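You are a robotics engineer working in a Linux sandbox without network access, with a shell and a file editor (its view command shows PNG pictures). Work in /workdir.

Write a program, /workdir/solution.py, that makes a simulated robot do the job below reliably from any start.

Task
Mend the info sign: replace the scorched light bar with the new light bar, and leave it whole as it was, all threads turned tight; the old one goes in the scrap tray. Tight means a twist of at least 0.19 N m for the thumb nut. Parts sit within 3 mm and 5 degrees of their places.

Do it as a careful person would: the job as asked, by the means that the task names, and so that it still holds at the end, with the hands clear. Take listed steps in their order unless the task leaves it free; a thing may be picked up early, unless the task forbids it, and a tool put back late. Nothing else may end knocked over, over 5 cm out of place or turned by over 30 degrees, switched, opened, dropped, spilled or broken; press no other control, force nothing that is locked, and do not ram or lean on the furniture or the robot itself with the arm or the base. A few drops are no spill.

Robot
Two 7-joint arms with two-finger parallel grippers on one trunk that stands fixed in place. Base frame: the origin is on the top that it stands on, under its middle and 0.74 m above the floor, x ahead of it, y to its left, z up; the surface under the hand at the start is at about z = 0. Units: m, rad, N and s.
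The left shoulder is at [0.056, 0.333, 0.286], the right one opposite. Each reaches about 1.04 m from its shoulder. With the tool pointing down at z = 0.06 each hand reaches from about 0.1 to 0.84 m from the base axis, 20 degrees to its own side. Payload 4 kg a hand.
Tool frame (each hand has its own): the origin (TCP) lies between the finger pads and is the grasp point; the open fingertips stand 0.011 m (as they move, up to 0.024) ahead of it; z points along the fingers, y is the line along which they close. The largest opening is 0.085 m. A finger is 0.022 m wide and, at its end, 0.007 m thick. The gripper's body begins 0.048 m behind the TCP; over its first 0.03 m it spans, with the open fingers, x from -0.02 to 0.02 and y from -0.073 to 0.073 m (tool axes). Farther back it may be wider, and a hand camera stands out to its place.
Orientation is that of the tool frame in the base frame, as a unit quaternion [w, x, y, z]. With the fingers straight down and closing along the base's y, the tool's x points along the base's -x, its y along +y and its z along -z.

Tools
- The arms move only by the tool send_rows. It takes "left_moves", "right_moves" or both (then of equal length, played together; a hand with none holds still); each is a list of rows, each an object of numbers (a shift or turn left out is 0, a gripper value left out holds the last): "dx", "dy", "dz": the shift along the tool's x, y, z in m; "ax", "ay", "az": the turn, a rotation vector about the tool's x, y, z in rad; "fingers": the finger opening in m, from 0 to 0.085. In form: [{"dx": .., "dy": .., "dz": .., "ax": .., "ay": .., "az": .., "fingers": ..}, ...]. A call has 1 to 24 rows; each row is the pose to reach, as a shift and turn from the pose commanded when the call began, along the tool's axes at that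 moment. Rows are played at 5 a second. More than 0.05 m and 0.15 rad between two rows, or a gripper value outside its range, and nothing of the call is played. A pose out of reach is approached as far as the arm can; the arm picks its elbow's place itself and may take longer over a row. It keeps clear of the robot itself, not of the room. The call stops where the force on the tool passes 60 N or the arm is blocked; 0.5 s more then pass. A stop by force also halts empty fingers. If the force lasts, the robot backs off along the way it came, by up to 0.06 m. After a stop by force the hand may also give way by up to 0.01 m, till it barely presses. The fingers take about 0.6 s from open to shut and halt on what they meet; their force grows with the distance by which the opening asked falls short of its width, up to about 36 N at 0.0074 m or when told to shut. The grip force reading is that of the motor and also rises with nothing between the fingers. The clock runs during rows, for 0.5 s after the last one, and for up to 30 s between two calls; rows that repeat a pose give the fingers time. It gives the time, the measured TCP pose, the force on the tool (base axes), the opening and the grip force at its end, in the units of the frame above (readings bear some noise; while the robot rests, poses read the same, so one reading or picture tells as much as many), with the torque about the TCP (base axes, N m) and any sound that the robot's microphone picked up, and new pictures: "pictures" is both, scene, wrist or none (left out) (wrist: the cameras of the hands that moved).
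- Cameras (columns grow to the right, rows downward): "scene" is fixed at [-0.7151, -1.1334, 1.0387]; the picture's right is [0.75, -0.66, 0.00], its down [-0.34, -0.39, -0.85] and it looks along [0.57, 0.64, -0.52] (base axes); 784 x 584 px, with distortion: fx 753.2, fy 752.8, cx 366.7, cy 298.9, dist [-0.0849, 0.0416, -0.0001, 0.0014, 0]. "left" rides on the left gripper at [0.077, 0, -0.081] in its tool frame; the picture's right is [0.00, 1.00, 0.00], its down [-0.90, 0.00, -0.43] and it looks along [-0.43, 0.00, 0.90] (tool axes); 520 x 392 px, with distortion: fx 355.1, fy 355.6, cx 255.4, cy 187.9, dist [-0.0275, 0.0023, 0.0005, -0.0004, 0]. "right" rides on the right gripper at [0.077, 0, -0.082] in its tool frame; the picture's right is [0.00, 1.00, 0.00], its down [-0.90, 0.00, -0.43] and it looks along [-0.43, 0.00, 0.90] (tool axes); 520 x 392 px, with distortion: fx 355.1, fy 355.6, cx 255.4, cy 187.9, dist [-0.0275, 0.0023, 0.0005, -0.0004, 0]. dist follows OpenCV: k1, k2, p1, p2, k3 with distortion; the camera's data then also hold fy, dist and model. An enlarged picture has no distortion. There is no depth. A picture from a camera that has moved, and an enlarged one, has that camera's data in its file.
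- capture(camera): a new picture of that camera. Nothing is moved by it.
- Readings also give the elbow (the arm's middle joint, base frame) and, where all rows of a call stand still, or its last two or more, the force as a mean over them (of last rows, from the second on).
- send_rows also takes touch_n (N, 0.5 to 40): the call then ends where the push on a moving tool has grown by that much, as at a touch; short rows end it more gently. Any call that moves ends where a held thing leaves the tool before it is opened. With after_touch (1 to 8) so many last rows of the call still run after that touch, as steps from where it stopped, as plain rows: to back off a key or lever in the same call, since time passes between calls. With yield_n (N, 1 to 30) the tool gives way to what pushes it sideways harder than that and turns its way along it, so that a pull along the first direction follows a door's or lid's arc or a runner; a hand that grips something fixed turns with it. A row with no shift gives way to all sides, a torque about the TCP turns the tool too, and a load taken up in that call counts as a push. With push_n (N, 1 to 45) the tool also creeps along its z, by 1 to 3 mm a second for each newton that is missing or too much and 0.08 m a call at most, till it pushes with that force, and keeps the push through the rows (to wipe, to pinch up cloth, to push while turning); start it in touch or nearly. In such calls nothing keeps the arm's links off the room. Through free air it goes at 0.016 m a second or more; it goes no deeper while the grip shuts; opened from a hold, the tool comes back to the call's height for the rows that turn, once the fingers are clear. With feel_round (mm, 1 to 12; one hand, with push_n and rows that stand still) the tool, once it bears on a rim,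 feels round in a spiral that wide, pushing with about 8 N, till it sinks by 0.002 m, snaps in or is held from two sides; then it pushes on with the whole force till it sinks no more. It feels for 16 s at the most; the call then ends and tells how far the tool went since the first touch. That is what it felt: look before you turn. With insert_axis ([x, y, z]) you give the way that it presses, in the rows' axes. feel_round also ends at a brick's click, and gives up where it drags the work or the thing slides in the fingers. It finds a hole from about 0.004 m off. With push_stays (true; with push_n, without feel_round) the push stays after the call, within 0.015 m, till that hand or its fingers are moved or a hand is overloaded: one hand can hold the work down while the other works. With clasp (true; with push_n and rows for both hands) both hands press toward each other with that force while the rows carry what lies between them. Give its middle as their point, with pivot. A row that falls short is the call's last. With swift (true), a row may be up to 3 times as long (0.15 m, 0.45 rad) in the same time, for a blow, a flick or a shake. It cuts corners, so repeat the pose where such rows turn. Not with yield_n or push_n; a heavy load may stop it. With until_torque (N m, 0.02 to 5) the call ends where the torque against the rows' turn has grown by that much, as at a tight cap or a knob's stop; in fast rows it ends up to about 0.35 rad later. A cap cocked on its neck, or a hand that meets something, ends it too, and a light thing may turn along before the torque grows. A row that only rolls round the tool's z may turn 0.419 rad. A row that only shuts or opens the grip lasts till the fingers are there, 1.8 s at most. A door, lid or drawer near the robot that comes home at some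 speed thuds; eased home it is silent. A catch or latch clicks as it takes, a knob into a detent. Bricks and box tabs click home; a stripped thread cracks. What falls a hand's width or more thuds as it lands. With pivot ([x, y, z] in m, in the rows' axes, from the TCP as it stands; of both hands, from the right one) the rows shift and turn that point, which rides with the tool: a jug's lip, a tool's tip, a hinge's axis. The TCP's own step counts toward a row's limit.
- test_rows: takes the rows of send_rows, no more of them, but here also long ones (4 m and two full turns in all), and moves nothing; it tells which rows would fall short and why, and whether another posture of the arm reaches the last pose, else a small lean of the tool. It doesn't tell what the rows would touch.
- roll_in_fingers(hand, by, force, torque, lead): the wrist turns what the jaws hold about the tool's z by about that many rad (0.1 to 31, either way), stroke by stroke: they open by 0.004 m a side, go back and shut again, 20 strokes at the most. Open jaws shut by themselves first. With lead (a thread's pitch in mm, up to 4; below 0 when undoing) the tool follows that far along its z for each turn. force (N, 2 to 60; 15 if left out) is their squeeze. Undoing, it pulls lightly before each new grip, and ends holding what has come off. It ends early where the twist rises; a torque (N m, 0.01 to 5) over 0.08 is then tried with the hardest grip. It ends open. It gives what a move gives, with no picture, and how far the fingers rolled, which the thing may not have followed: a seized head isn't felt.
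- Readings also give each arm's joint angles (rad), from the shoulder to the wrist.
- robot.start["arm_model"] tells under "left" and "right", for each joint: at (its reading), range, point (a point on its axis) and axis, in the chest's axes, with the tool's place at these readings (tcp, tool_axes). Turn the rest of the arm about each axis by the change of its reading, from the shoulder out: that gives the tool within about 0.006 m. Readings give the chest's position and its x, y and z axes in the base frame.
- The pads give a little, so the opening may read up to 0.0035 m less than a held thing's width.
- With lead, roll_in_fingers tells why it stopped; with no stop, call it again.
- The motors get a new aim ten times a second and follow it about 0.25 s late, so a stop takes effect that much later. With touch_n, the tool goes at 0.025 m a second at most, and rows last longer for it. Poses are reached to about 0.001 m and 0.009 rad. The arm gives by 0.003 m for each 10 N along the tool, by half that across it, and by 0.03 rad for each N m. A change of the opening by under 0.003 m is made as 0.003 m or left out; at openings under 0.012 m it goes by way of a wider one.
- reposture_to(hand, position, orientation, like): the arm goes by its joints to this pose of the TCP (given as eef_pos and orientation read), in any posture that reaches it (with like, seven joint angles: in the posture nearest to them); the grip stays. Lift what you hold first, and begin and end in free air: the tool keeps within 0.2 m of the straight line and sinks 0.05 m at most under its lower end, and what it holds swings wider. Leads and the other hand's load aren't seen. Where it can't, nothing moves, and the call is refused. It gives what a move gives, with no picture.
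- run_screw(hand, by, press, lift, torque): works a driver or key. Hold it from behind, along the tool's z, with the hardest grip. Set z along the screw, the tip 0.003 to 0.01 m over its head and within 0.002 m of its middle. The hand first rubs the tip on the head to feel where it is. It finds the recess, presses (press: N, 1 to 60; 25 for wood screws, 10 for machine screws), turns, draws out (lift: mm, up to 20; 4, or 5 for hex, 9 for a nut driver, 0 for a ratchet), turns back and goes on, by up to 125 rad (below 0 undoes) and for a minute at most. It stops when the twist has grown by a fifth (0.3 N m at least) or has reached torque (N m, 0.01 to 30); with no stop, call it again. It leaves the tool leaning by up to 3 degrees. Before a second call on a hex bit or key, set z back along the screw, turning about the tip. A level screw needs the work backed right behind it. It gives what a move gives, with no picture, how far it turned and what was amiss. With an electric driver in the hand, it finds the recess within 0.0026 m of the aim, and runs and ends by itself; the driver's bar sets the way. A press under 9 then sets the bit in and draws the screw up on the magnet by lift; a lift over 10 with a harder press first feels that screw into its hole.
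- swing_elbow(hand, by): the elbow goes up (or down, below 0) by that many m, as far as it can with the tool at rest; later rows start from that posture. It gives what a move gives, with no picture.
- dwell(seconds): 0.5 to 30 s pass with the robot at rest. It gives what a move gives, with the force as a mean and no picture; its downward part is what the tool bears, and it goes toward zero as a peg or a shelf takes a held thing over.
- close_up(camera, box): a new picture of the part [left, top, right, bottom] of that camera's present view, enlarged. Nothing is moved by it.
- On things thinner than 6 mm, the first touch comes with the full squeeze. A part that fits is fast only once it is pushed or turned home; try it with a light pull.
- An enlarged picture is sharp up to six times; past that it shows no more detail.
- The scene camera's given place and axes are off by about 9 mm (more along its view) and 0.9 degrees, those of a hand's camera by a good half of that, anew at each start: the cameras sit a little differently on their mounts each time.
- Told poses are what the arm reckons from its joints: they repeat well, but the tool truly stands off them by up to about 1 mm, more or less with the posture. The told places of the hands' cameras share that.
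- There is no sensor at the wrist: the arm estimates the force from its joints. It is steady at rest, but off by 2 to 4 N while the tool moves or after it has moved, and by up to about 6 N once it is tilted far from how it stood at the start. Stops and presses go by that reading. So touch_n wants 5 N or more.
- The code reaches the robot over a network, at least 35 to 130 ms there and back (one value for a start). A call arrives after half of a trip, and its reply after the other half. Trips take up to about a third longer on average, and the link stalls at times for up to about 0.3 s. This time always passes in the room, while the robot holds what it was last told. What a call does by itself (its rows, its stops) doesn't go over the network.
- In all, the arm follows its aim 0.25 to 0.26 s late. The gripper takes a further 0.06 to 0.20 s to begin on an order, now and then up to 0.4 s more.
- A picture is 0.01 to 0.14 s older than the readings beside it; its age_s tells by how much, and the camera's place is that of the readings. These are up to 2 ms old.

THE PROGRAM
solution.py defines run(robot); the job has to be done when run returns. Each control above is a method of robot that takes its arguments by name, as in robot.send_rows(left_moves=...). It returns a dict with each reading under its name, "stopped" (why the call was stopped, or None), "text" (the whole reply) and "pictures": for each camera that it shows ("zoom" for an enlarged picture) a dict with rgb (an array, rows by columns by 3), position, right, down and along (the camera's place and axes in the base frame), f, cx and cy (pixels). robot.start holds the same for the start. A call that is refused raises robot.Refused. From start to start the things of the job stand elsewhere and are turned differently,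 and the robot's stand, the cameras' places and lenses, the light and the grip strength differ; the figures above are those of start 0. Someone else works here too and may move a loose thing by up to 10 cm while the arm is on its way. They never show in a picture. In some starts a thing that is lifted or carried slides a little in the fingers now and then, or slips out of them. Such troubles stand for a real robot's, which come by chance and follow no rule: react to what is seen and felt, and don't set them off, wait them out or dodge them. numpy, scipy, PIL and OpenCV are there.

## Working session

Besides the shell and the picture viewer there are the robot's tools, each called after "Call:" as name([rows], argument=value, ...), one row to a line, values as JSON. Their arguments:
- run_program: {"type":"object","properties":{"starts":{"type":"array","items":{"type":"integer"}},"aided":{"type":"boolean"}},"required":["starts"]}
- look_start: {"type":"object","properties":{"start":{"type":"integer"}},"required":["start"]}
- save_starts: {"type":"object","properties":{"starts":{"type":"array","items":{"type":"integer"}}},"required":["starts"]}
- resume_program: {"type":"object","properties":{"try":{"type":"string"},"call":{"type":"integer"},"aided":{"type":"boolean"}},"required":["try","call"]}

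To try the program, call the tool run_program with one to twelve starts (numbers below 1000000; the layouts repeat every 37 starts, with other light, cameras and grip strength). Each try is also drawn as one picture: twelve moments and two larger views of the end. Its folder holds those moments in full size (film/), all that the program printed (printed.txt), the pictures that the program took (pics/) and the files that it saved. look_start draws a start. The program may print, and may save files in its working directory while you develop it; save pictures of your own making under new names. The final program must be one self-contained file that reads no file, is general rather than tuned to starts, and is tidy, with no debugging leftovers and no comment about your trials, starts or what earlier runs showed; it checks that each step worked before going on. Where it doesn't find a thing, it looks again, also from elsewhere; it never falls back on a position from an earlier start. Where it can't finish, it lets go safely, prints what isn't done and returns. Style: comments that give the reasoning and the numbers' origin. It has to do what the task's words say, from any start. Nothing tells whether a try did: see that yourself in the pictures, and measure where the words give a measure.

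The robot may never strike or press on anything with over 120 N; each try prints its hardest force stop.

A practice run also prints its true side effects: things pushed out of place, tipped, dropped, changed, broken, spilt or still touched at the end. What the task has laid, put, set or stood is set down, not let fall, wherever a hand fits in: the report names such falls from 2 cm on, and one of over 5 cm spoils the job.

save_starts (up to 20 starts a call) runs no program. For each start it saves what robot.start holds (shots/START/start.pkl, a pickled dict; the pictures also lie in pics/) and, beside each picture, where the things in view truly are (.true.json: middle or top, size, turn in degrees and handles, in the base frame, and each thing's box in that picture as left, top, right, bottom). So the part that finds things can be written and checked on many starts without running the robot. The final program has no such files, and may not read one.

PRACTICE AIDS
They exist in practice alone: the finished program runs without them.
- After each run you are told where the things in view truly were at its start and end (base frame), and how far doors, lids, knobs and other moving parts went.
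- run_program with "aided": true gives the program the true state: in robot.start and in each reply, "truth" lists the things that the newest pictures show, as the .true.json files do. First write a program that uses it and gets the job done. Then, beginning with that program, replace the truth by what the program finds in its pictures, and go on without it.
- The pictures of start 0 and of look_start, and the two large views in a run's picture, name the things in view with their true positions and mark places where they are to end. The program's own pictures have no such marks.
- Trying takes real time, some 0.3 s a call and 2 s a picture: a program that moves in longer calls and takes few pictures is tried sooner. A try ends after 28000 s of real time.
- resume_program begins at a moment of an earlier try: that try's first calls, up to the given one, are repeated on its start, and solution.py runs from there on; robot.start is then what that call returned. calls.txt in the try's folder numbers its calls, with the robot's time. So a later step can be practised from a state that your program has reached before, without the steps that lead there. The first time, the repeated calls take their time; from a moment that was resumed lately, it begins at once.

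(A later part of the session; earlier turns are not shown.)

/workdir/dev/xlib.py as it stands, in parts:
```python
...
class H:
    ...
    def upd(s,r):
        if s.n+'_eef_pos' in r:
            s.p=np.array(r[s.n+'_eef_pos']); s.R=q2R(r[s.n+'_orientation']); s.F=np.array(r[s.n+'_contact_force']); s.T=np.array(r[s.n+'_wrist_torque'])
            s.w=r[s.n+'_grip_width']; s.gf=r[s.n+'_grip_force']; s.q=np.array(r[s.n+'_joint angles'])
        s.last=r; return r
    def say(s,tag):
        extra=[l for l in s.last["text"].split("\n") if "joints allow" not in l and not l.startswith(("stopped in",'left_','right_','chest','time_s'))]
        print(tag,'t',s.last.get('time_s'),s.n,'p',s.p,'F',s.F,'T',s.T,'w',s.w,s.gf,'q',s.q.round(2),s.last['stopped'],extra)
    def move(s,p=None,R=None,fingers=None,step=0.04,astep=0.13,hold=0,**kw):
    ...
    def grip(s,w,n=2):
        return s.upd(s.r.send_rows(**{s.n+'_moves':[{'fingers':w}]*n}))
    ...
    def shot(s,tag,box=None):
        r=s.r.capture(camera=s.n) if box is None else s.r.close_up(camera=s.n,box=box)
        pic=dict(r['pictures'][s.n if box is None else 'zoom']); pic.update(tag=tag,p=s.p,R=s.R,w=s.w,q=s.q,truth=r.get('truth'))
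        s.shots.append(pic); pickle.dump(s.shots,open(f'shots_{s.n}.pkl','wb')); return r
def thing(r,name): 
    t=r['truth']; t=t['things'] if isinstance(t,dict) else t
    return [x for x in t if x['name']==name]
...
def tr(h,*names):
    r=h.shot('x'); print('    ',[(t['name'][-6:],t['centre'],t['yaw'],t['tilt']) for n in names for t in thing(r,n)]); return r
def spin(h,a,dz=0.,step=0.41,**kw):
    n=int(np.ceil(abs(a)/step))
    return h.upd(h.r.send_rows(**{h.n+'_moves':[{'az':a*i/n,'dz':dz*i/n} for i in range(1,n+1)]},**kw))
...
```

Call:
resume_program(try="runs/017_start3", call=389, aided=true)

```text
start 3: the program ran to its end; ended at 766 s after 51 calls; force stops 0; side effects: is nut0 is still touched; picture: runs/018_start3/film.png
truly, at the start (base frame, m): sign housing middle [0.337, 0.112, 0.027], turned -97.0 degrees; new light bar middle [0.171, -0.212, 0.008], turned -157.0 degrees; sign face middle [0.337, 0.112, 0.047], turned -97.0 degrees; sign frame middle [0.337, 0.112, 0.047], turned -97.0 degrees; thumb nut middle [0.353, 0.257, 0.053], turned -97.0 degrees; thumb nut middle [0.32, -0.032, 0.053], turned -97.0 degrees; scrap top [0.425, -0.32, 0.004], turned -114.0 degrees; scrap tray middle [0.425, -0.32, 0.014], turned -114.0 degrees; repair leaflet middle [0.713, 0.101, 0.133], turned -85.0 degrees
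truly, at the end (base frame, m): sign housing middle [0.331, 0.114, 0.027], turned -96.0 degrees; sign face middle [0.331, 0.113, 0.047], turned -96.0 degrees; sign frame middle [0.331, 0.114, 0.047], turned -96.0 degrees; thumb nut middle [0.348, 0.257, 0.067], turned -35.0 degrees; scorched light bar middle [0.426, -0.32, 0.012], turned -114.0 degrees; scrap top [0.425, -0.32, 0.004], turned -114.0 degrees; repair leaflet middle [0.713, 0.101, 0.133], turned -85.0 degrees
     [(' frame', [0.334, 0.114, 0.047], -97.0, 0), ('ousing', [0.334, 0.113, 0.027], -97.0, 0)]
   jgo want [-0.    0.53  0.    1.9  -0.    0.71 -1.46] dq 0.63 dt 3.1000000000000227 err [ 0.0006 -0.0002  0.0004] [0.0002 0.0028 0.0036]
jgo t 717.4 left p [0.4799 0.3298 0.1004] F [ 0.3 -1.6 -1.9] T [ 0.02  0.13 -0.07] w 0.0283 0.1 q [-0.    0.53  0.    1.9   0.    0.71 -1.46] None []
grip t 720.2 left p [0.4795 0.3297 0.0332] F [-0.2 -1.1 -0.2] T [ 0.12 -0.11 -0.06] w 0.0248 42.8 q [ 0.    0.67  0.01  1.95 -0.01  0.52 -1.45] None []
   jgo want [ 0.24  0.33  0.    2.27 -0.    0.54 -1.69] dq 0.39 dt 1.8999999999999773 err [-0.0001 -0.0004 -0.0005] [-0.0013  0.0015 -0.0009]
jgo t 724.0 left p [0.3508 0.2571 0.1045] F [ 0.4 -0.6 -1.4] T [ 0.16  0.07 -0.08] w 0.0248 43.4 q [ 0.24  0.33 -0.01  2.27  0.01  0.54 -1.71] None []
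     [('mb nut', [0.351, 0.257, 0.079], -35.0, 0), ('mb nut', [0.48, 0.39, 0.008], -135.0, 0), ('ousing', [0.334, 0.113, 0.027], -97.0, 0)]
(0, 0) to [-0.1226  0.2703 84.1   ] [ 0.2 -0.1 -1.7] True 726.4
(0.001, 0) to [ 0.3563 -0.3783 84.4   ] [ 0.7 -0.5 -5.5] True 729.8
(0.002, 0) to [ 1.3728 -0.4602 87.2   ] [-0.6 -0.5 -1.5] True 733.5
(0.003, 0) to [ 3.7331  0.0184 87.5   ] [ 0.7 -1.1 -0.1] True 736.8
(-0.001, 0) to [-0.4266 -0.5709 86.9   ] [-1.2 -2.2 -1.4] True 739.7
(-0.002, 0) to [-2.068   0.5452 87.6   ] [-1.2 -0.8  0.4] True 742.7
(-0.003, 0) to [-2.7459 -0.5413 87.7   ] [-1.2 -1.3 -0.5] True 745.6
(0, 0.001) to [ 0.4499  0.5389 87.    ] [-0.3  1.1 -0.1] True 748.7
(0, 0.002) to [-0.2276  1.1641 87.5   ] [-0.9  0.8 -0.9] True 751.6
(0, 0.003) to [-0.3326  2.058  87.6   ] [-0.5 -1.4 -1.2] True 754.8
(0, -0.001) to [ 0.0407 -1.1202 84.5   ] [-0.4 -1.4 -3.4] True 758.1
(0, -0.002) to [-0.3625 -1.973  84.5   ] [ 0.4 -1.8 -0.6] True 761.3
(0, -0.003) to [-0.2109 -3.2642 84.7   ] [-1.2 -1.3 -1.6] True 764.6
     [('mb nut', [0.348, 0.257, 0.067], -35.0, 0), ('mb nut', [0.48, 0.39, 0.008], -135.0, 0), ('ousing', [0.331, 0.114, 0.027], -96.0, 0)]
```

```bash
cd /workdir; cat /workdir/runs/018*/printed.txt | cut -c1-220; tail -2 runs/018_start3/calls.txt
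```

```text
     [(' frame', [0.334, 0.114, 0.047], -97.0, 0), ('ousing', [0.334, 0.113, 0.027], -97.0, 0)]
   jgo want [-0.    0.53  0.    1.9  -0.    0.71 -1.46] dq 0.63 dt 3.1000000000000227 err [ 0.0006 -0.0002  0.0004] [0.0002 0.0028 0.0036]
jgo t 717.4 left p [0.4799 0.3298 0.1004] F [ 0.3 -1.6 -1.9] T [ 0.02  0.13 -0.07] w 0.0283 0.1 q [-0.    0.53  0.    1.9   0.    0.71 -1.46] None []
grip t 720.2 left p [0.4795 0.3297 0.0332] F [-0.2 -1.1 -0.2] T [ 0.12 -0.11 -0.06] w 0.0248 42.8 q [ 0.    0.67  0.01  1.95 -0.01  0.52 -1.45] None []
   jgo want [ 0.24  0.33  0.    2.27 -0.    0.54 -1.69] dq 0.39 dt 1.8999999999999773 err [-0.0001 -0.0004 -0.0005] [-0.0013  0.0015 -0.0009]
jgo t 724.0 left p [0.3508 0.2571 0.1045] F [ 0.4 -0.6 -1.4] T [ 0.16  0.07 -0.08] w 0.0248 43.4 q [ 0.24  0.33 -0.01  2.27  0.01  0.54 -1.71] None []
     [('mb nut', [0.351, 0.257, 0.079], -35.0, 0), ('mb nut', [0.48, 0.39, 0.008], -135.0, 0), ('ousing', [0.334, 0.113, 0.027], -97.0, 0)]
(0, 0) to [-0.1226  0.2703 84.1   ] [ 0.2 -0.1 -1.7] True 726.4
(0.001, 0) to [ 0.3563 -0.3783 84.4   ] [ 0.7 -0.5 -5.5] True 729.8
(0.002, 0) to [ 1.3728 -0.4602 87.2   ] [-0.6 -0.5 -1.5] True 733.5
(0.003, 0) to [ 3.7331  0.0184 87.5   ] [ 0.7 -1.1 -0.1] True 736.8
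(-0.001, 0) to [-0.4266 -0.5709 86.9   ] [-1.2 -2.2 -1.4] True 739.7
(-0.002, 0) to [-2.068   0.5452 87.6   ] [-1.2 -0.8  0.4] True 742.7
(-0.003, 0) to [-2.7459 -0.5413 87.7   ] [-1.2 -1.3 -0.5] True 745.6
(0, 0.001) to [ 0.4499  0.5389 87.    ] [-0.3  1.1 -0.1] True 748.7
(0, 0.002) to [-0.2276  1.1641 87.5   ] [-0.9  0.8 -0.9] True 751.6
(0, 0.003) to [-0.3326  2.058  87.6   ] [-0.5 -1.4 -1.2] True 754.8
(0, -0.001) to [ 0.0407 -1.1202 84.5   ] [-0.4 -1.4 -3.4] True 758.1
(0, -0.002) to [-0.3625 -1.973  84.5   ] [ 0.4 -1.8 -0.6] True 761.3
(0, -0.003) to [-0.2109 -3.2642 84.7   ] [-1.2 -1.3 -1.6] True 764.6
     [('mb nut', [0.348, 0.257, 0.067], -35.0, 0), ('mb nut', [0.48, 0.39, 0.008], -135.0, 0), ('ousing', [0.331, 0.114, 0.027], -96.0, 0)]
439 765.5 s send_rows
440 765.6 s capture
```

```bash
cd /workdir && ls && ls runs dev && cat dev/xlib.py && cat dev/x13.py
```

```text
dev
pics
runs
shots
solution.py
start0
dev:
m.jpg
m2.jpg
mont.py
sheet0.jpg
sheet1.jpg
sheet2.jpg
sheet3.jpg
survey.py
x1.py
x10.py
x11.py
x12.py
x13.py
x2.py
x3.py
x4.py
x5.py
x6.py
x7.py
x8.py
x9.py
xlib.py

runs:
002_start1
004_start3
005_start3
006_start3
007_start3
008_start3
009_start3
010_start3
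011_start3
012_start3
013_start3
014_start3
015_start3
016_start3
017_start3
018_start3
import numpy as np, pickle
from scipy.spatial.transform import Rotation as Rot
np.set_printoptions(precision=4,suppress=True,linewidth=160)
def q2R(q): return Rot.from_quat([q[1],q[2],q[3],q[0]]).as_matrix()
def R2q(R):
    q=Rot.from_matrix(R).as_quat(); return [float(q[3]),float(q[0]),float(q[1]),float(q[2])]
def Rz(a): return Rot.from_rotvec([0,0,a]).as_matrix()
def down(yaw,pitch=0.,roll=0.):
    return Rz(yaw)@Rot.from_rotvec([0,pitch,0]).as_matrix()@Rot.from_rotvec([roll,0,0]).as_matrix()@np.diag([-1.,1,-1])
class H:
    def __init__(s,robot,name):
        s.r=robot; s.n=name; s.upd(robot.start); s.shots=[]
    def upd(s,r):
        if s.n+'_eef_pos' in r:
            s.p=np.array(r[s.n+'_eef_pos']); s.R=q2R(r[s.n+'_orientation']); s.F=np.array(r[s.n+'_contact_force']); s.T=np.array(r[s.n+'_wrist_torque'])
            s.w=r[s.n+'_grip_width']; s.gf=r[s.n+'_grip_force']; s.q=np.array(r[s.n+'_joint angles'])
        s.last=r; return r
    def say(s,tag):
        extra=[l for l in s.last["text"].split("\n") if "joints allow" not in l and not l.startswith(("stopped in",'left_','right_','chest','time_s'))]
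        print(tag,'t',s.last.get('time_s'),s.n,'p',s.p,'F',s.F,'T',s.T,'w',s.w,s.gf,'q',s.q.round(2),s.last['stopped'],extra)
    def move(s,p=None,R=None,fingers=None,step=0.04,astep=0.13,hold=0,**kw):
        p=s.p if p is None else np.array(p,float); R=s.R if R is None else R
        while True:
            d=s.R.T@(p-s.p); a=Rot.from_matrix(s.R.T@R).as_rotvec()
            n=max(1,int(np.ceil(max(np.linalg.norm(d)/step,np.linalg.norm(a)/astep))))
            m=min(n,24-hold); rows=[]
            for i in list(range(1,m+1))+[m]*hold:
                v=np.r_[d,a]*i/n
                row=dict(zip(['dx','dy','dz','ax','ay','az'],map(float,v)))
                if fingers is not None: row['fingers']=fingers
                rows.append(row)
            r=s.upd(s.r.send_rows(**{s.n+'_moves':rows},**kw))
            if m==n or r['stopped']: return r
    def grip(s,w,n=2):
        return s.upd(s.r.send_rows(**{s.n+'_moves':[{'fingers':w}]*n}))
    def rep(s,p,R,like=None):
        kw={} if like is None else dict(like=list(map(float,like)))
        return s.upd(s.r.reposture_to(hand=s.n,position=list(map(float,p)),orientation=R2q(R),**kw))
    def shot(s,tag,box=None):
        r=s.r.capture(camera=s.n) if box is None else s.r.close_up(camera=s.n,box=box)
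        pic=dict(r['pictures'][s.n if box is None else 'zoom']); pic.update(tag=tag,p=s.p,R=s.R,w=s.w,q=s.q,truth=r.get('truth'))
        s.shots.append(pic); pickle.dump(s.shots,open(f'shots_{s.n}.pkl','wb')); return r
def thing(r,name): 
    t=r['truth']; t=t['things'] if isinstance(t,dict) else t
    return [x for x in t if x['name']==name]
def view_pose(target,yaw,dist,tilt=0.):
    "tool pose whose camera looks at target from dist; tilt = lean of camera axis from vertical"
    R=down(yaw,0.445-tilt)
    ax=R@np.array([-0.4304,0,0.9026]); c=np.array(target)-dist*ax
    return c-R@np.array([0.077,0,-0.081]),R
def tr(h,*names):
    r=h.shot('x'); print('    ',[(t['name'][-6:],t['centre'],t['yaw'],t['tilt']) for n in names for t in thing(r,n)]); return r
def spin(h,a,dz=0.,step=0.41,**kw):
    n=int(np.ceil(abs(a)/step))
    return h.upd(h.r.send_rows(**{h.n+'_moves':[{'az':a*i/n,'dz':dz*i/n} for i in range(1,n+1)]},**kw))
def wrap(a): return (a+np.pi)%(2*np.pi)-np.pi
def az_of(h,p):
    sg=1 if h.n=='left' else -1
    return sg,np.arctan2(p[1]-sg*0.333,p[0]-0.06)
def yaw_now(h):
    sg,az=az_of(h,h.p); est=az+sg*(np.pi-h.q[6])
    y=np.arctan2(-h.R[0,1],h.R[1,1]); return est+wrap(y-est)
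def go(h,p,yaw=None,pitch=0.,fingers=None,step=0.045,**kw):
    "yaw is unwrapped"
    p=np.array(p,float)
    while True:
        y0=yaw_now(h); yaw=y0 if yaw is None else yaw
        t0=Rot.from_matrix(Rz(-y0)@h.R@np.diag([-1.,1,-1])).as_rotvec(); t1=np.array([0,pitch,0])
        n=max(1,int(np.ceil(max(np.linalg.norm(p-h.p)/step,(abs(yaw-y0)+np.linalg.norm(t1-t0))/0.14))))
        m=min(n,21); rows=[]
        for i in range(1,m+1):
            f=i/n; R=Rz(y0+f*(yaw-y0))@Rot.from_rotvec(t0+f*(t1-t0)).as_matrix()@np.diag([-1.,1,-1])
            v=np.r_[h.R.T@(p-h.p)*f,Rot.from_matrix(h.R.T@R).as_rotvec()]
            row=dict(zip(['dx','dy','dz','ax','ay','az'],map(float,v)))
            if fingers is not None: row['fingers']=fingers
            rows.append(row)
        r=h.upd(h.r.send_rows(**{h.n+'_moves':rows},**kw))
        if m==n or r['stopped']: return r
def look(h,target,yaw,dist,tilt=0.,**kw):
    p,R=view_pose(target,yaw,dist,tilt); return go(h,p,yaw,0.445-tilt,**kw)
MODEL= {'left': {'at': [-0.32987, 0.40317, -0.79936, 1.41389, 0.28763, 1.44339, 2.67646], 'range': [[-3.05433, 3.05433], [-2.19911, 2.19911], [-3.05433, 3.05433], [0.03491, 2.53073], [-3.05433, 3.05433], [-2.04204, 2.04204], [-3.05433, 3.05433]], 'point': [[0.06, 0.33, -0.1283], [0.0583, 0.3351, 0.0], [0.1343, 0.3679, 0.1935], [0.2098, 0.389, 0.3889], [0.3921, 0.2907, 0.3643], [0.4859, 0.2434, 0.3509], [0.486, 0.2433, 0.1835]], 'axis': [[0.0, 0.0, -1.0], [-0.324, 0.9461, 0.0], [0.3712, 0.1271, 0.9198], [0.3981, 0.8732, -0.2813], [0.8866, -0.4449, -0.1264], [0.4485, 0.8938, 0.0002], [0.0006, -0.0001, -1.0]], 'slides': [False, False, False, False, False, False, False], 'tcp': [0.486, 0.2432, 0.0414], 'tool_axes': [[-1.0, 0.0, -0.0006], [0.0, 1.0, -0.0001], [0.0006, -0.0001, -1.0]]}, 'right': {'at':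 [-0.16005, 0.33964, -0.79517, 1.57533, 0.24801, 1.33169, 2.47523], 'range': [[-3.05433, 3.05433], [-2.19911, 2.19911], [-3.05433, 3.05433], [0.03491, 2.53073], [-3.05433, 3.05433], [-2.04204, 2.04204], [-3.05433, 3.05433]], 'point': [[0.06, -0.33, -0.1283], [0.0591, -0.3353, 0.0], [0.1273, -0.3528, 0.1984], [0.193, -0.3588, 0.3983], [0.3487, -0.2287, 0.3503], [0.4295, -0.165, 0.3252], [0.4294, -0.165, 0.1577]], 'axis': [[0.0, 0.0, 1.0], [0.1593, 0.9872, 0.0], [-0.3288, 0.0531, -0.9429], [-0.5531, 0.7985, 0.2378], [-0.764, -0.5999, 0.2374], [-0.6177, 0.7864, -0.0006], [0.0001, 0.0008, 1.0]], 'slides': [False, False, False, False, False, False, False], 'tcp': [0.4294, -0.1651, 0.0157], 'tool_axes': [[-1.0, 0.0006, 0.0001], [0.0006, 1.0, -0.0008], [-0.0001, -0.0008, -1.0]]}}
import cv2
def rod(v): return cv2.Rodrigues(np.asarray(v,float))[0]
def logR(R): return Rot.from_matrix(R).as_rotvec()
class Kin:
    def __init__(s,m):
        s.at=np.array(m['at']); s.P=np.array(m['point'])+[0,0,0.2858]; s.A=np.array(m['axis']); s.A/=np.linalg.norm(s.A,axis=1)[:,None]
        s.tcp=np.array(m['tcp'])+[0,0,0.2858]; s.R0=Rot.from_matrix(np.array(m['tool_axes']).T).as_matrix(); s.rng=np.array(m['range'])
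    def fk(s,q):
        R=np.eye(3); t=np.zeros(3); P=[];A=[]
        for i in range(7):
            P.append(R@s.P[i]+t); A.append(R@s.A[i])
            R=R@rod(s.A[i]*(q[i]-s.at[i])); t=P[-1]-R@s.P[i]
        return R@s.tcp+t,R@s.R0,np.array(P),np.array(A)
    def ik(s,p,R,q):
        q=np.array(q,float); fr=[0,1,3,4,5,6]
        for it in range(60):
            pp,RR,P,A=s.fk(q); e=np.r_[p-pp,0.3*logR(R@RR.T)]
            if np.linalg.norm(e)<1e-4: return q
            J=np.c_[np.cross(A,pp-P),0.3*A].T[:,fr]
            d=np.linalg.solve(J.T@J+1e-4*np.eye(6),J.T@e); q[fr]+=d*min(1,0.4/np.abs(d).max())
        return None
def planar(h,p,yaw,pitch=0.):
    sg,az=az_of(h,p); k=Kin(MODEL[h.n])
    return k.ik(np.array(p),down(yaw,pitch),[-sg*az,0.5,0,1.7,0,0.94,np.pi-sg*(yaw-az)])
def jgo(h,p,yaw,pitch=0.):
    q=planar(h,p,yaw,pitch); t=h.last.get('time_s'); q0=h.q
    try: h.rep(p,down(yaw,pitch),like=q)
    except h.r.Refused as e: print('refused',e,q); return False
    print('   jgo want',q.round(2),'dq',np.abs(q-q0).max().round(2),'dt',h.last['time_s']-(t or 0),'err',h.p-p,logR(down(yaw,pitch).T@h.R)); h.say('jgo'); return True
def run(robot):
    L=H(robot,'left')
    L.grip(0.028,1); L.move(L.p+[0,0,0.08]); r=tr(L,'sign frame','sign housing')
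    yaw=np.radians(-96.7); c=np.array([0.3340,0.1135,0]); S=Rz(yaw)
    def P(x,y,z): return c+S@np.array([x,y,z])
    jgo(L,[0.4793,0.33,0.1],4.6); L.move([0.4793,0.33,0.0335],fingers=0.04); L.move([0.4793,0.33,0.0335]); L.grip(0,1); L.say('grip')
    L.move(L.p+[0,0,0.09]); ty=yaw+2*np.pi
    jgo(L,P(-0.145,0,0.105),ty); tr(L,'thumb nut','sign housing'); L.shot('z',[175,130,335,250])
    for x,y in [(0,0),(0.001,0),(0.002,0),(0.003,0),(-0.001,0),(-0.002,0),(-0.003,0),(0,0.001),(0,0.002),(0,0.003),(0,-0.001),(0,-0.002),(0,-0.003)]:
        L.move(P(x-0.145,y,0.092),down(ty)); 
        L.move(P(x-0.145,y,0.078),down(ty),touch_n=5,step=0.002)
        print((x,y),'to',S.T@(L.p-c)*1000+[145,0,0],L.F,bool(L.last['stopped']),L.last['time_s'])
        L.move(L.p+[0,0,0.093-L.p[2]])
    tr(L,'thumb nut','sign housing')
```

```bash
cd /workdir && cat runs/018*/printed.txt | tail -40; tail -5 runs/018*/calls.txt; ls runs/018*
```

```text
     [(' frame', [0.334, 0.114, 0.047], -97.0, 0), ('ousing', [0.334, 0.113, 0.027], -97.0, 0)]
   jgo want [-0.    0.53  0.    1.9  -0.    0.71 -1.46] dq 0.63 dt 3.1000000000000227 err [ 0.0006 -0.0002  0.0004] [0.0002 0.0028 0.0036]
jgo t 717.4 left p [0.4799 0.3298 0.1004] F [ 0.3 -1.6 -1.9] T [ 0.02  0.13 -0.07] w 0.0283 0.1 q [-0.    0.53  0.    1.9   0.    0.71 -1.46] None []
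grip t 720.2 left p [0.4795 0.3297 0.0332] F [-0.2 -1.1 -0.2] T [ 0.12 -0.11 -0.06] w 0.0248 42.8 q [ 0.    0.67  0.01  1.95 -0.01  0.52 -1.45] None []
   jgo want [ 0.24  0.33  0.    2.27 -0.    0.54 -1.69] dq 0.39 dt 1.8999999999999773 err [-0.0001 -0.0004 -0.0005] [-0.0013  0.0015 -0.0009]
jgo t 724.0 left p [0.3508 0.2571 0.1045] F [ 0.4 -0.6 -1.4] T [ 0.16  0.07 -0.08] w 0.0248 43.4 q [ 0.24  0.33 -0.01  2.27  0.01  0.54 -1.71] None []
     [('mb nut', [0.351, 0.257, 0.079], -35.0, 0), ('mb nut', [0.48, 0.39, 0.008], -135.0, 0), ('ousing', [0.334, 0.113, 0.027], -97.0, 0)]
(0, 0) to [-0.1226  0.2703 84.1   ] [ 0.2 -0.1 -1.7] True 726.4
(0.001, 0) to [ 0.3563 -0.3783 84.4   ] [ 0.7 -0.5 -5.5] True 729.8
(0.002, 0) to [ 1.3728 -0.4602 87.2   ] [-0.6 -0.5 -1.5] True 733.5
(0.003, 0) to [ 3.7331  0.0184 87.5   ] [ 0.7 -1.1 -0.1] True 736.8
(-0.001, 0) to [-0.4266 -0.5709 86.9   ] [-1.2 -2.2 -1.4] True 739.7
(-0.002, 0) to [-2.068   0.5452 87.6   ] [-1.2 -0.8  0.4] True 742.7
(-0.003, 0) to [-2.7459 -0.5413 87.7   ] [-1.2 -1.3 -0.5] True 745.6
(0, 0.001) to [ 0.4499  0.5389 87.    ] [-0.3  1.1 -0.1] True 748.7
(0, 0.002) to [-0.2276  1.1641 87.5   ] [-0.9  0.8 -0.9] True 751.6
(0, 0.003) to [-0.3326  2.058  87.6   ] [-0.5 -1.4 -1.2] True 754.8
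(0, -0.001) to [ 0.0407 -1.1202 84.5   ] [-0.4 -1.4 -3.4] True 758.1
(0, -0.002) to [-0.3625 -1.973  84.5   ] [ 0.4 -1.8 -0.6] True 761.3
(0, -0.003) to [-0.2109 -3.2642 84.7   ] [-1.2 -1.3 -1.6] True 764.6
     [('mb nut', [0.348, 0.257, 0.067], -35.0, 0), ('mb nut', [0.48, 0.39, 0.008], -135.0, 0), ('ousing', [0.331, 0.114, 0.027], -96.0, 0)]
436 762.3 s send_rows
437 763.1 s send_rows
438 764.6 s send_rows
439 765.5 s send_rows
440 765.6 s capture
calls.txt
film
film.png
pics
printed.txt
shots_left.pkl
solution.py
```

```bash
cd /workdir && cat > dev/x14.py <<'EOF'
def run(robot):
    L=H(robot,'left')
    L.move(L.p+[0,0,-0.012],touch_n=5,step=0.002); L.say('touch'); tr(L,'thumb nut','sign housing')
    spin(L,4.1,push_n=6); L.say('push turn'); tr(L,'thumb nut','sign housing')
    for k in range(11):
        L.grip(0.032,1); spin(L,-4.1); L.grip(0,1); L.say('regrip')
        spin(L,4.1,dz=0.00065,until_torque=0.25); L.say('turn'); tr(L,'thumb nut','sign housing')
        if L.last['stopped']: break
    for k in range(3):
        L.upd(robot.dwell(seconds=0.5)); L.say('dwell')
EOF
cat dev/xlib.py dev/x14.py > solution.py
```

```text
(no output)
```

Call:
resume_program(try="018_start3", call=439, aided=true)

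```text
start 3: the program ran to its end; ended at 835 s after 37 calls; force stops 0; side effects: none; picture: runs/019_start3/film.png
truly, at the start (base frame, m): sign housing middle [0.337, 0.112, 0.027], turned -97.0 degrees; new light bar middle [0.171, -0.212, 0.008], turned -157.0 degrees; sign face middle [0.337, 0.112, 0.047], turned -97.0 degrees; sign frame middle [0.337, 0.112, 0.047], turned -97.0 degrees; thumb nut middle [0.353, 0.257, 0.053], turned -97.0 degrees; thumb nut middle [0.32, -0.032, 0.053], turned -97.0 degrees; scrap top [0.425, -0.32, 0.004], turned -114.0 degrees; scrap tray middle [0.425, -0.32, 0.014], turned -114.0 degrees; repair leaflet middle [0.713, 0.101, 0.133], turned -85.0 degrees
truly, at the end (base frame, m): sign housing middle [0.331, 0.114, 0.027], turned -96.0 degrees; sign face middle [0.331, 0.113, 0.047], turned -96.0 degrees; sign frame middle [0.331, 0.113, 0.047], turned -96.0 degrees; thumb nut middle [0.407, 0.244, 0.012], turned 147.0 degrees; scorched light bar middle [0.426, -0.32, 0.012], turned -114.0 degrees; scrap top [0.425, -0.32, 0.004], turned -114.0 degrees; repair leaflet middle [0.713, 0.101, 0.133], turned -85.0 degrees
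 -1.29  2.27  1.07  0.93  1.25] None []
     [('mb nut', [0.407, 0.244, 0.012], 147.0, 90), ('mb nut', [0.48, 0.39, 0.008], -135.0, 0), ('ousing', [0.331, 0.114, 0.027], -96.0, 0)]
regrip t 800.4 left p [0.3483 0.2581 0.0834] F [-0.8 -1.2 -1.6] T [ 0.15 -0.25 -0.13] w 0.0 34.6 q [ 0.92  0.51  0.91  2.32 -0.71  0.62 -0.92] None []
turn t 804.9 left p [0.3487 0.2574 0.0831] F [-1.2 -1.  -1.4] T [ 0.09 -0.21 -0.03] w 0.0 33.7 q [-0.6   0.83 -1.29  2.27  1.07  0.94  1.25] None []
     [('mb nut', [0.407, 0.244, 0.012], 147.0, 90), ('mb nut', [0.48, 0.39, 0.008], -135.0, 0), ('ousing', [0.331, 0.114, 0.027], -96.0, 0)]
regrip t 810.7 left p [0.3481 0.2573 0.0831] F [ 0.6 -1.7 -2.2] T [ 0.26  0.02 -0.06] w 0.0 34.2 q [ 0.88  0.49  0.85  2.32 -0.67  0.6  -0.96] None []
turn t 814.7 left p [0.3482 0.2578 0.0823] F [-0.1 -0.3 -1.8] T [ 0.06  0.03 -0.02] w 0.0 34.6 q [-0.61  0.87 -1.33  2.27  1.11  0.99  1.21] None []
     [('mb nut', [0.407, 0.244, 0.012], 147.0, 90), ('mb nut', [0.48, 0.39, 0.008], -135.0, 0), ('ousing', [0.331, 0.114, 0.027], -96.0, 0)]
regrip t 820.2 left p [0.3484 0.2575 0.082 ] F [-1.  -1.2 -1. ] T [ 0.14 -0.2  -0.04] w 0.0 34.4 q [ 1.16  0.82  1.43  2.33 -1.04  1.   -0.51] None []
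turn t 823.8 left p [0.3488 0.2574 0.0815] F [ 0.1 -1.9 -2.3] T [ 0.19 -0.05 -0.09] w 0.0 35.2 q [-0.61  0.88 -1.33  2.27  1.11  0.98  1.21] None []
     [('mb nut', [0.407, 0.244, 0.012], 147.0, 90), ('mb nut', [0.48, 0.39, 0.008], -135.0, 0), ('ousing', [0.331, 0.114, 0.027], -96.0, 0)]
regrip t 830.0 left p [0.3485 0.2579 0.0818] F [-0.2 -2.2 -1.1] T [ 0.45  0.04 -0.19] w 0.0 34.2 q [ 0.74  0.44  0.64  2.31 -0.52  0.53 -1.13] None []
turn t 831.4 left p [0.3484 0.2579 0.0823] F [ 0.2 -2.  -1.9] T [ 0.25  0.16 -0.12] w 0.0 34.5 q [ 0.25  0.39  0.01  2.3  -0.    0.46 -0.77] stopped in row 4 (left hand): the torque grew by the amount asked; the commanded pose is now the measured one []
     [('mb nut', [0.407, 0.244, 0.012], 147.0, 90), ('mb nut', [0.48, 0.39, 0.008], -135.0, 0), ('ousing', [0.331, 0.114, 0.027], -96.0, 0)]
dwell t 832.5 left p [0.3484 0.2579 0.0822] F [ 0.2 -1.9 -2. ] T [ 0.24  0.17 -0.12] w 0.0 34.7 q [ 0.26  0.39  0.01  2.3  -0.    0.46 -0.77] None []
dwell t 833.6 left p [0.3484 0.2579 0.0822] F [ 0.3 -1.9 -2. ] T [ 0.24  0.18 -0.12] w 0.0 34.4 q [ 0.26  0.39  0.01  2.3  -0.    0.46 -0.77] None []
dwell t 834.6 left p [0.3484 0.2579 0.0822] F [ 0.3 -1.9 -2. ] T [ 0.24  0.18 -0.12] w 0.0 34.3 q [ 0.26  0.39  0.01  2.3  -0.    0.46 -0.77] None []
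```

```bash
cd /workdir && head -20 runs/019*/printed.txt
```

```text
touch t 767.0 left p [0.3484 0.2575 0.0879] F [-1.1 -1.7 -0.8] T [ 0.19 -0.15 -0.06] w 0.0248 42.9 q [ 0.26  0.37  0.02  2.3  -0.02  0.47 -1.68] stopped in row 4 (left hand): the force on the tool changed by as much as was asked; the commanded pose now lies on the row's line, as far along as the tool got []
     [('mb nut', [0.348, 0.257, 0.062], -35.0, 0), ('mb nut', [0.48, 0.39, 0.008], -135.0, 0), ('ousing', [0.331, 0.114, 0.027], -96.0, 0)]
push turn t 773.8 left p [0.3482 0.2574 0.0879] F [-1.3 -3.7  4.5] T [ 0.25  0.2  -0.22] w 0.0248 42.7 q [-0.51  0.65 -1.07  2.27  0.9   0.75  1.45] None []
     [('mb nut', [0.348, 0.257, 0.062], 90.0, 0), ('mb nut', [0.48, 0.39, 0.008], -135.0, 0), ('ousing', [0.331, 0.114, 0.027], -96.0, 0)]
regrip t 779.8 left p [0.3431 0.2579 0.087 ] F [-10.8  -0.2   6.1] T [ 0.23  0.31 -0.11] w 0.0192 42.9 q [ 0.96  0.51  0.96  2.32 -0.72  0.65 -0.91] None []
turn t 784.8 left p [0.3527 0.2538 0.0886] F [ 5.2 -4.2  6.7] T [-0.11 -0.19  0.02] w 0.0175 42.5 q [-0.59  0.79 -1.27  2.26  1.05  0.91  1.27] None []
     [('mb nut', [0.351, 0.25, 0.06], 158.0, 71), ('mb nut', [0.48, 0.39, 0.008], -135.0, 0), ('ousing', [0.331, 0.114, 0.027], -96.0, 0)]
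regrip t 790.9 left p [0.3481 0.2571 0.0843] F [-0.7 -1.8 -1.9] T [ 0.14 -0.25 -0.02] w 0.0 33.4 q [ 0.95  0.51  0.95  2.33 -0.74  0.63 -0.9 ] None []
turn t 794.4 left p [0.3477 0.2575 0.0836] F [-0.4 -2.6 -0.9] T [ 0.21 -0.14 -0.03] w 0.0 33.4 q [-0.6   0.83 -1.29  2.27  1.07  0.93  1.25] None []
     [('mb nut', [0.407, 0.244, 0.012], 147.0, 90), ('mb nut', [0.48, 0.39, 0.008], -135.0, 0), ('ousing', [0.331, 0.114, 0.027], -96.0, 0)]
regrip t 800.4 left p [0.3483 0.2581 0.0834] F [-0.8 -1.2 -1.6] T [ 0.15 -0.25 -0.13] w 0.0 34.6 q [ 0.92  0.51  0.91  2.32 -0.71  0.62 -0.92] None []
turn t 804.9 left p [0.3487 0.2574 0.0831] F [-1.2 -1.  -1.4] T [ 0.09 -0.21 -0.03] w 0.0 33.7 q [-0.6   0.83 -1.29  2.27  1.07  0.94  1.25] None []
     [('mb nut', [0.407, 0.244, 0.012], 147.0, 90), ('mb nut', [0.48, 0.39, 0.008], -135.0, 0), ('ousing', [0.331, 0.114, 0.027], -96.0, 0)]
regrip t 810.7 left p [0.3481 0.2573 0.0831] F [ 0.6 -1.7 -2.2] T [ 0.26  0.02 -0.06] w 0.0 34.2 q [ 0.88  0.49  0.85  2.32 -0.67  0.6  -0.96] None []
turn t 814.7 left p [0.3482 0.2578 0.0823] F [-0.1 -0.3 -1.8] T [ 0.06  0.03 -0.02] w 0.0 34.6 q [-0.61  0.87 -1.33  2.27  1.11  0.99  1.21] None []
     [('mb nut', [0.407, 0.244, 0.012], 147.0, 90), ('mb nut', [0.48, 0.39, 0.008], -135.0, 0), ('ousing', [0.331, 0.114, 0.027], -96.0, 0)]
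regrip t 820.2 left p [0.3484 0.2575 0.082 ] F [-1.  -1.2 -1. ] T [ 0.14 -0.2  -0.04] w 0.0 34.4 q [ 1.16  0.82  1.43  2.33 -1.04  1.   -0.51] None []
turn t 823.8 left p [0.3488 0.2574 0.0815] F [ 0.1 -1.9 -2.3] T [ 0.19 -0.05 -0.09] w 0.0 35.2 q [-0.61  0.88 -1.33  2.27  1.11  0.98  1.21] None []
     [('mb nut', [0.407, 0.244, 0.012], 147.0, 90), ('mb nut', [0.48, 0.39, 0.008], -135.0, 0), ('ousing', [0.331, 0.114, 0.027], -96.0, 0)]
regrip t 830.0 left p [0.3485 0.2579 0.0818] F [-0.2 -2.2 -1.1] T [ 0.45  0.04 -0.19] w 0.0 34.2 q [ 0.74  0.44  0.64  2.31 -0.52  0.53 -1.13] None []
```

View /workdir/runs/019_start3/film.png

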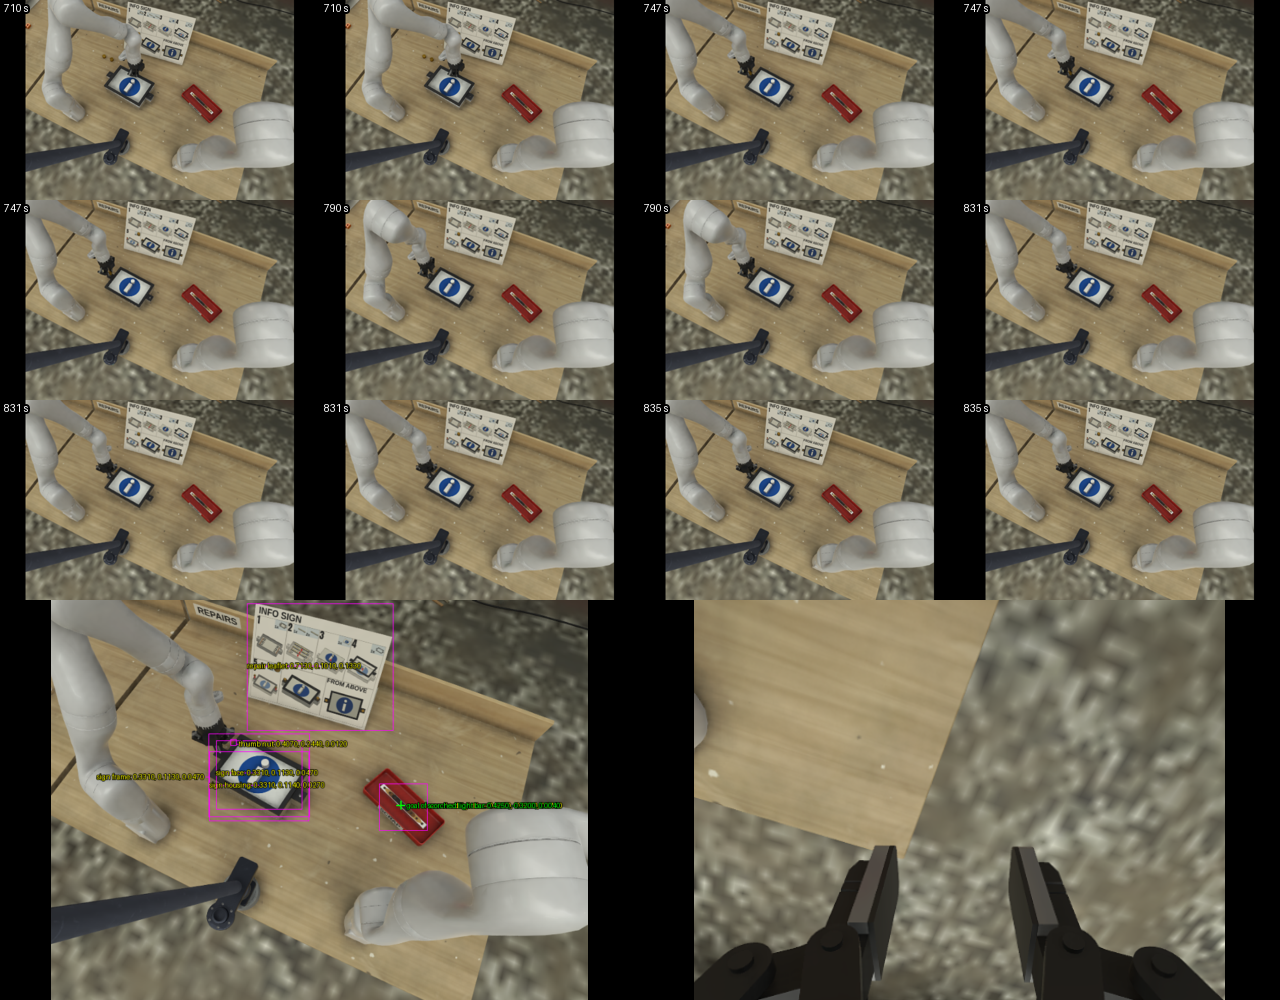

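```bash
cd /workdir && cat > dev/x14.py <<'EOF'
def run(robot):
    L=H(robot,'left')
    L.shot('z',[175,130,335,250])
    L.move(L.p+[0,0,-0.012],touch_n=5,step=0.002); L.say('touch'); tr(L,'thumb nut','sign housing')
    if L.p[2]>0.086:
        L.upd(robot.send_rows(left_moves=[{}]*3,push_n=5,feel_round=3)); L.say('feel'); tr(L,'thumb nut','sign housing')
    if L.p[2]>0.086: return
    spin(L,4.1,push_n=6); L.say('push turn'); tr(L,'thumb nut','sign housing')
    for k in range(9):
        L.grip(0.032,1); spin(L,-4.1); L.grip(0,1); L.say('regrip')
        spin(L,4.1,dz=0.00065,until_torque=0.4); L.say('turn'); r=tr(L,'thumb nut','sign housing')
        if thing(r,'thumb nut')[0]['centre'][2]<0.0535: break
    for k in range(2):
        L.upd(robot.dwell(seconds=0.5)); L.say('dwell')
EOF
cat dev/xlib.py dev/x14.py > solution.py
```

```text
(no output)
```

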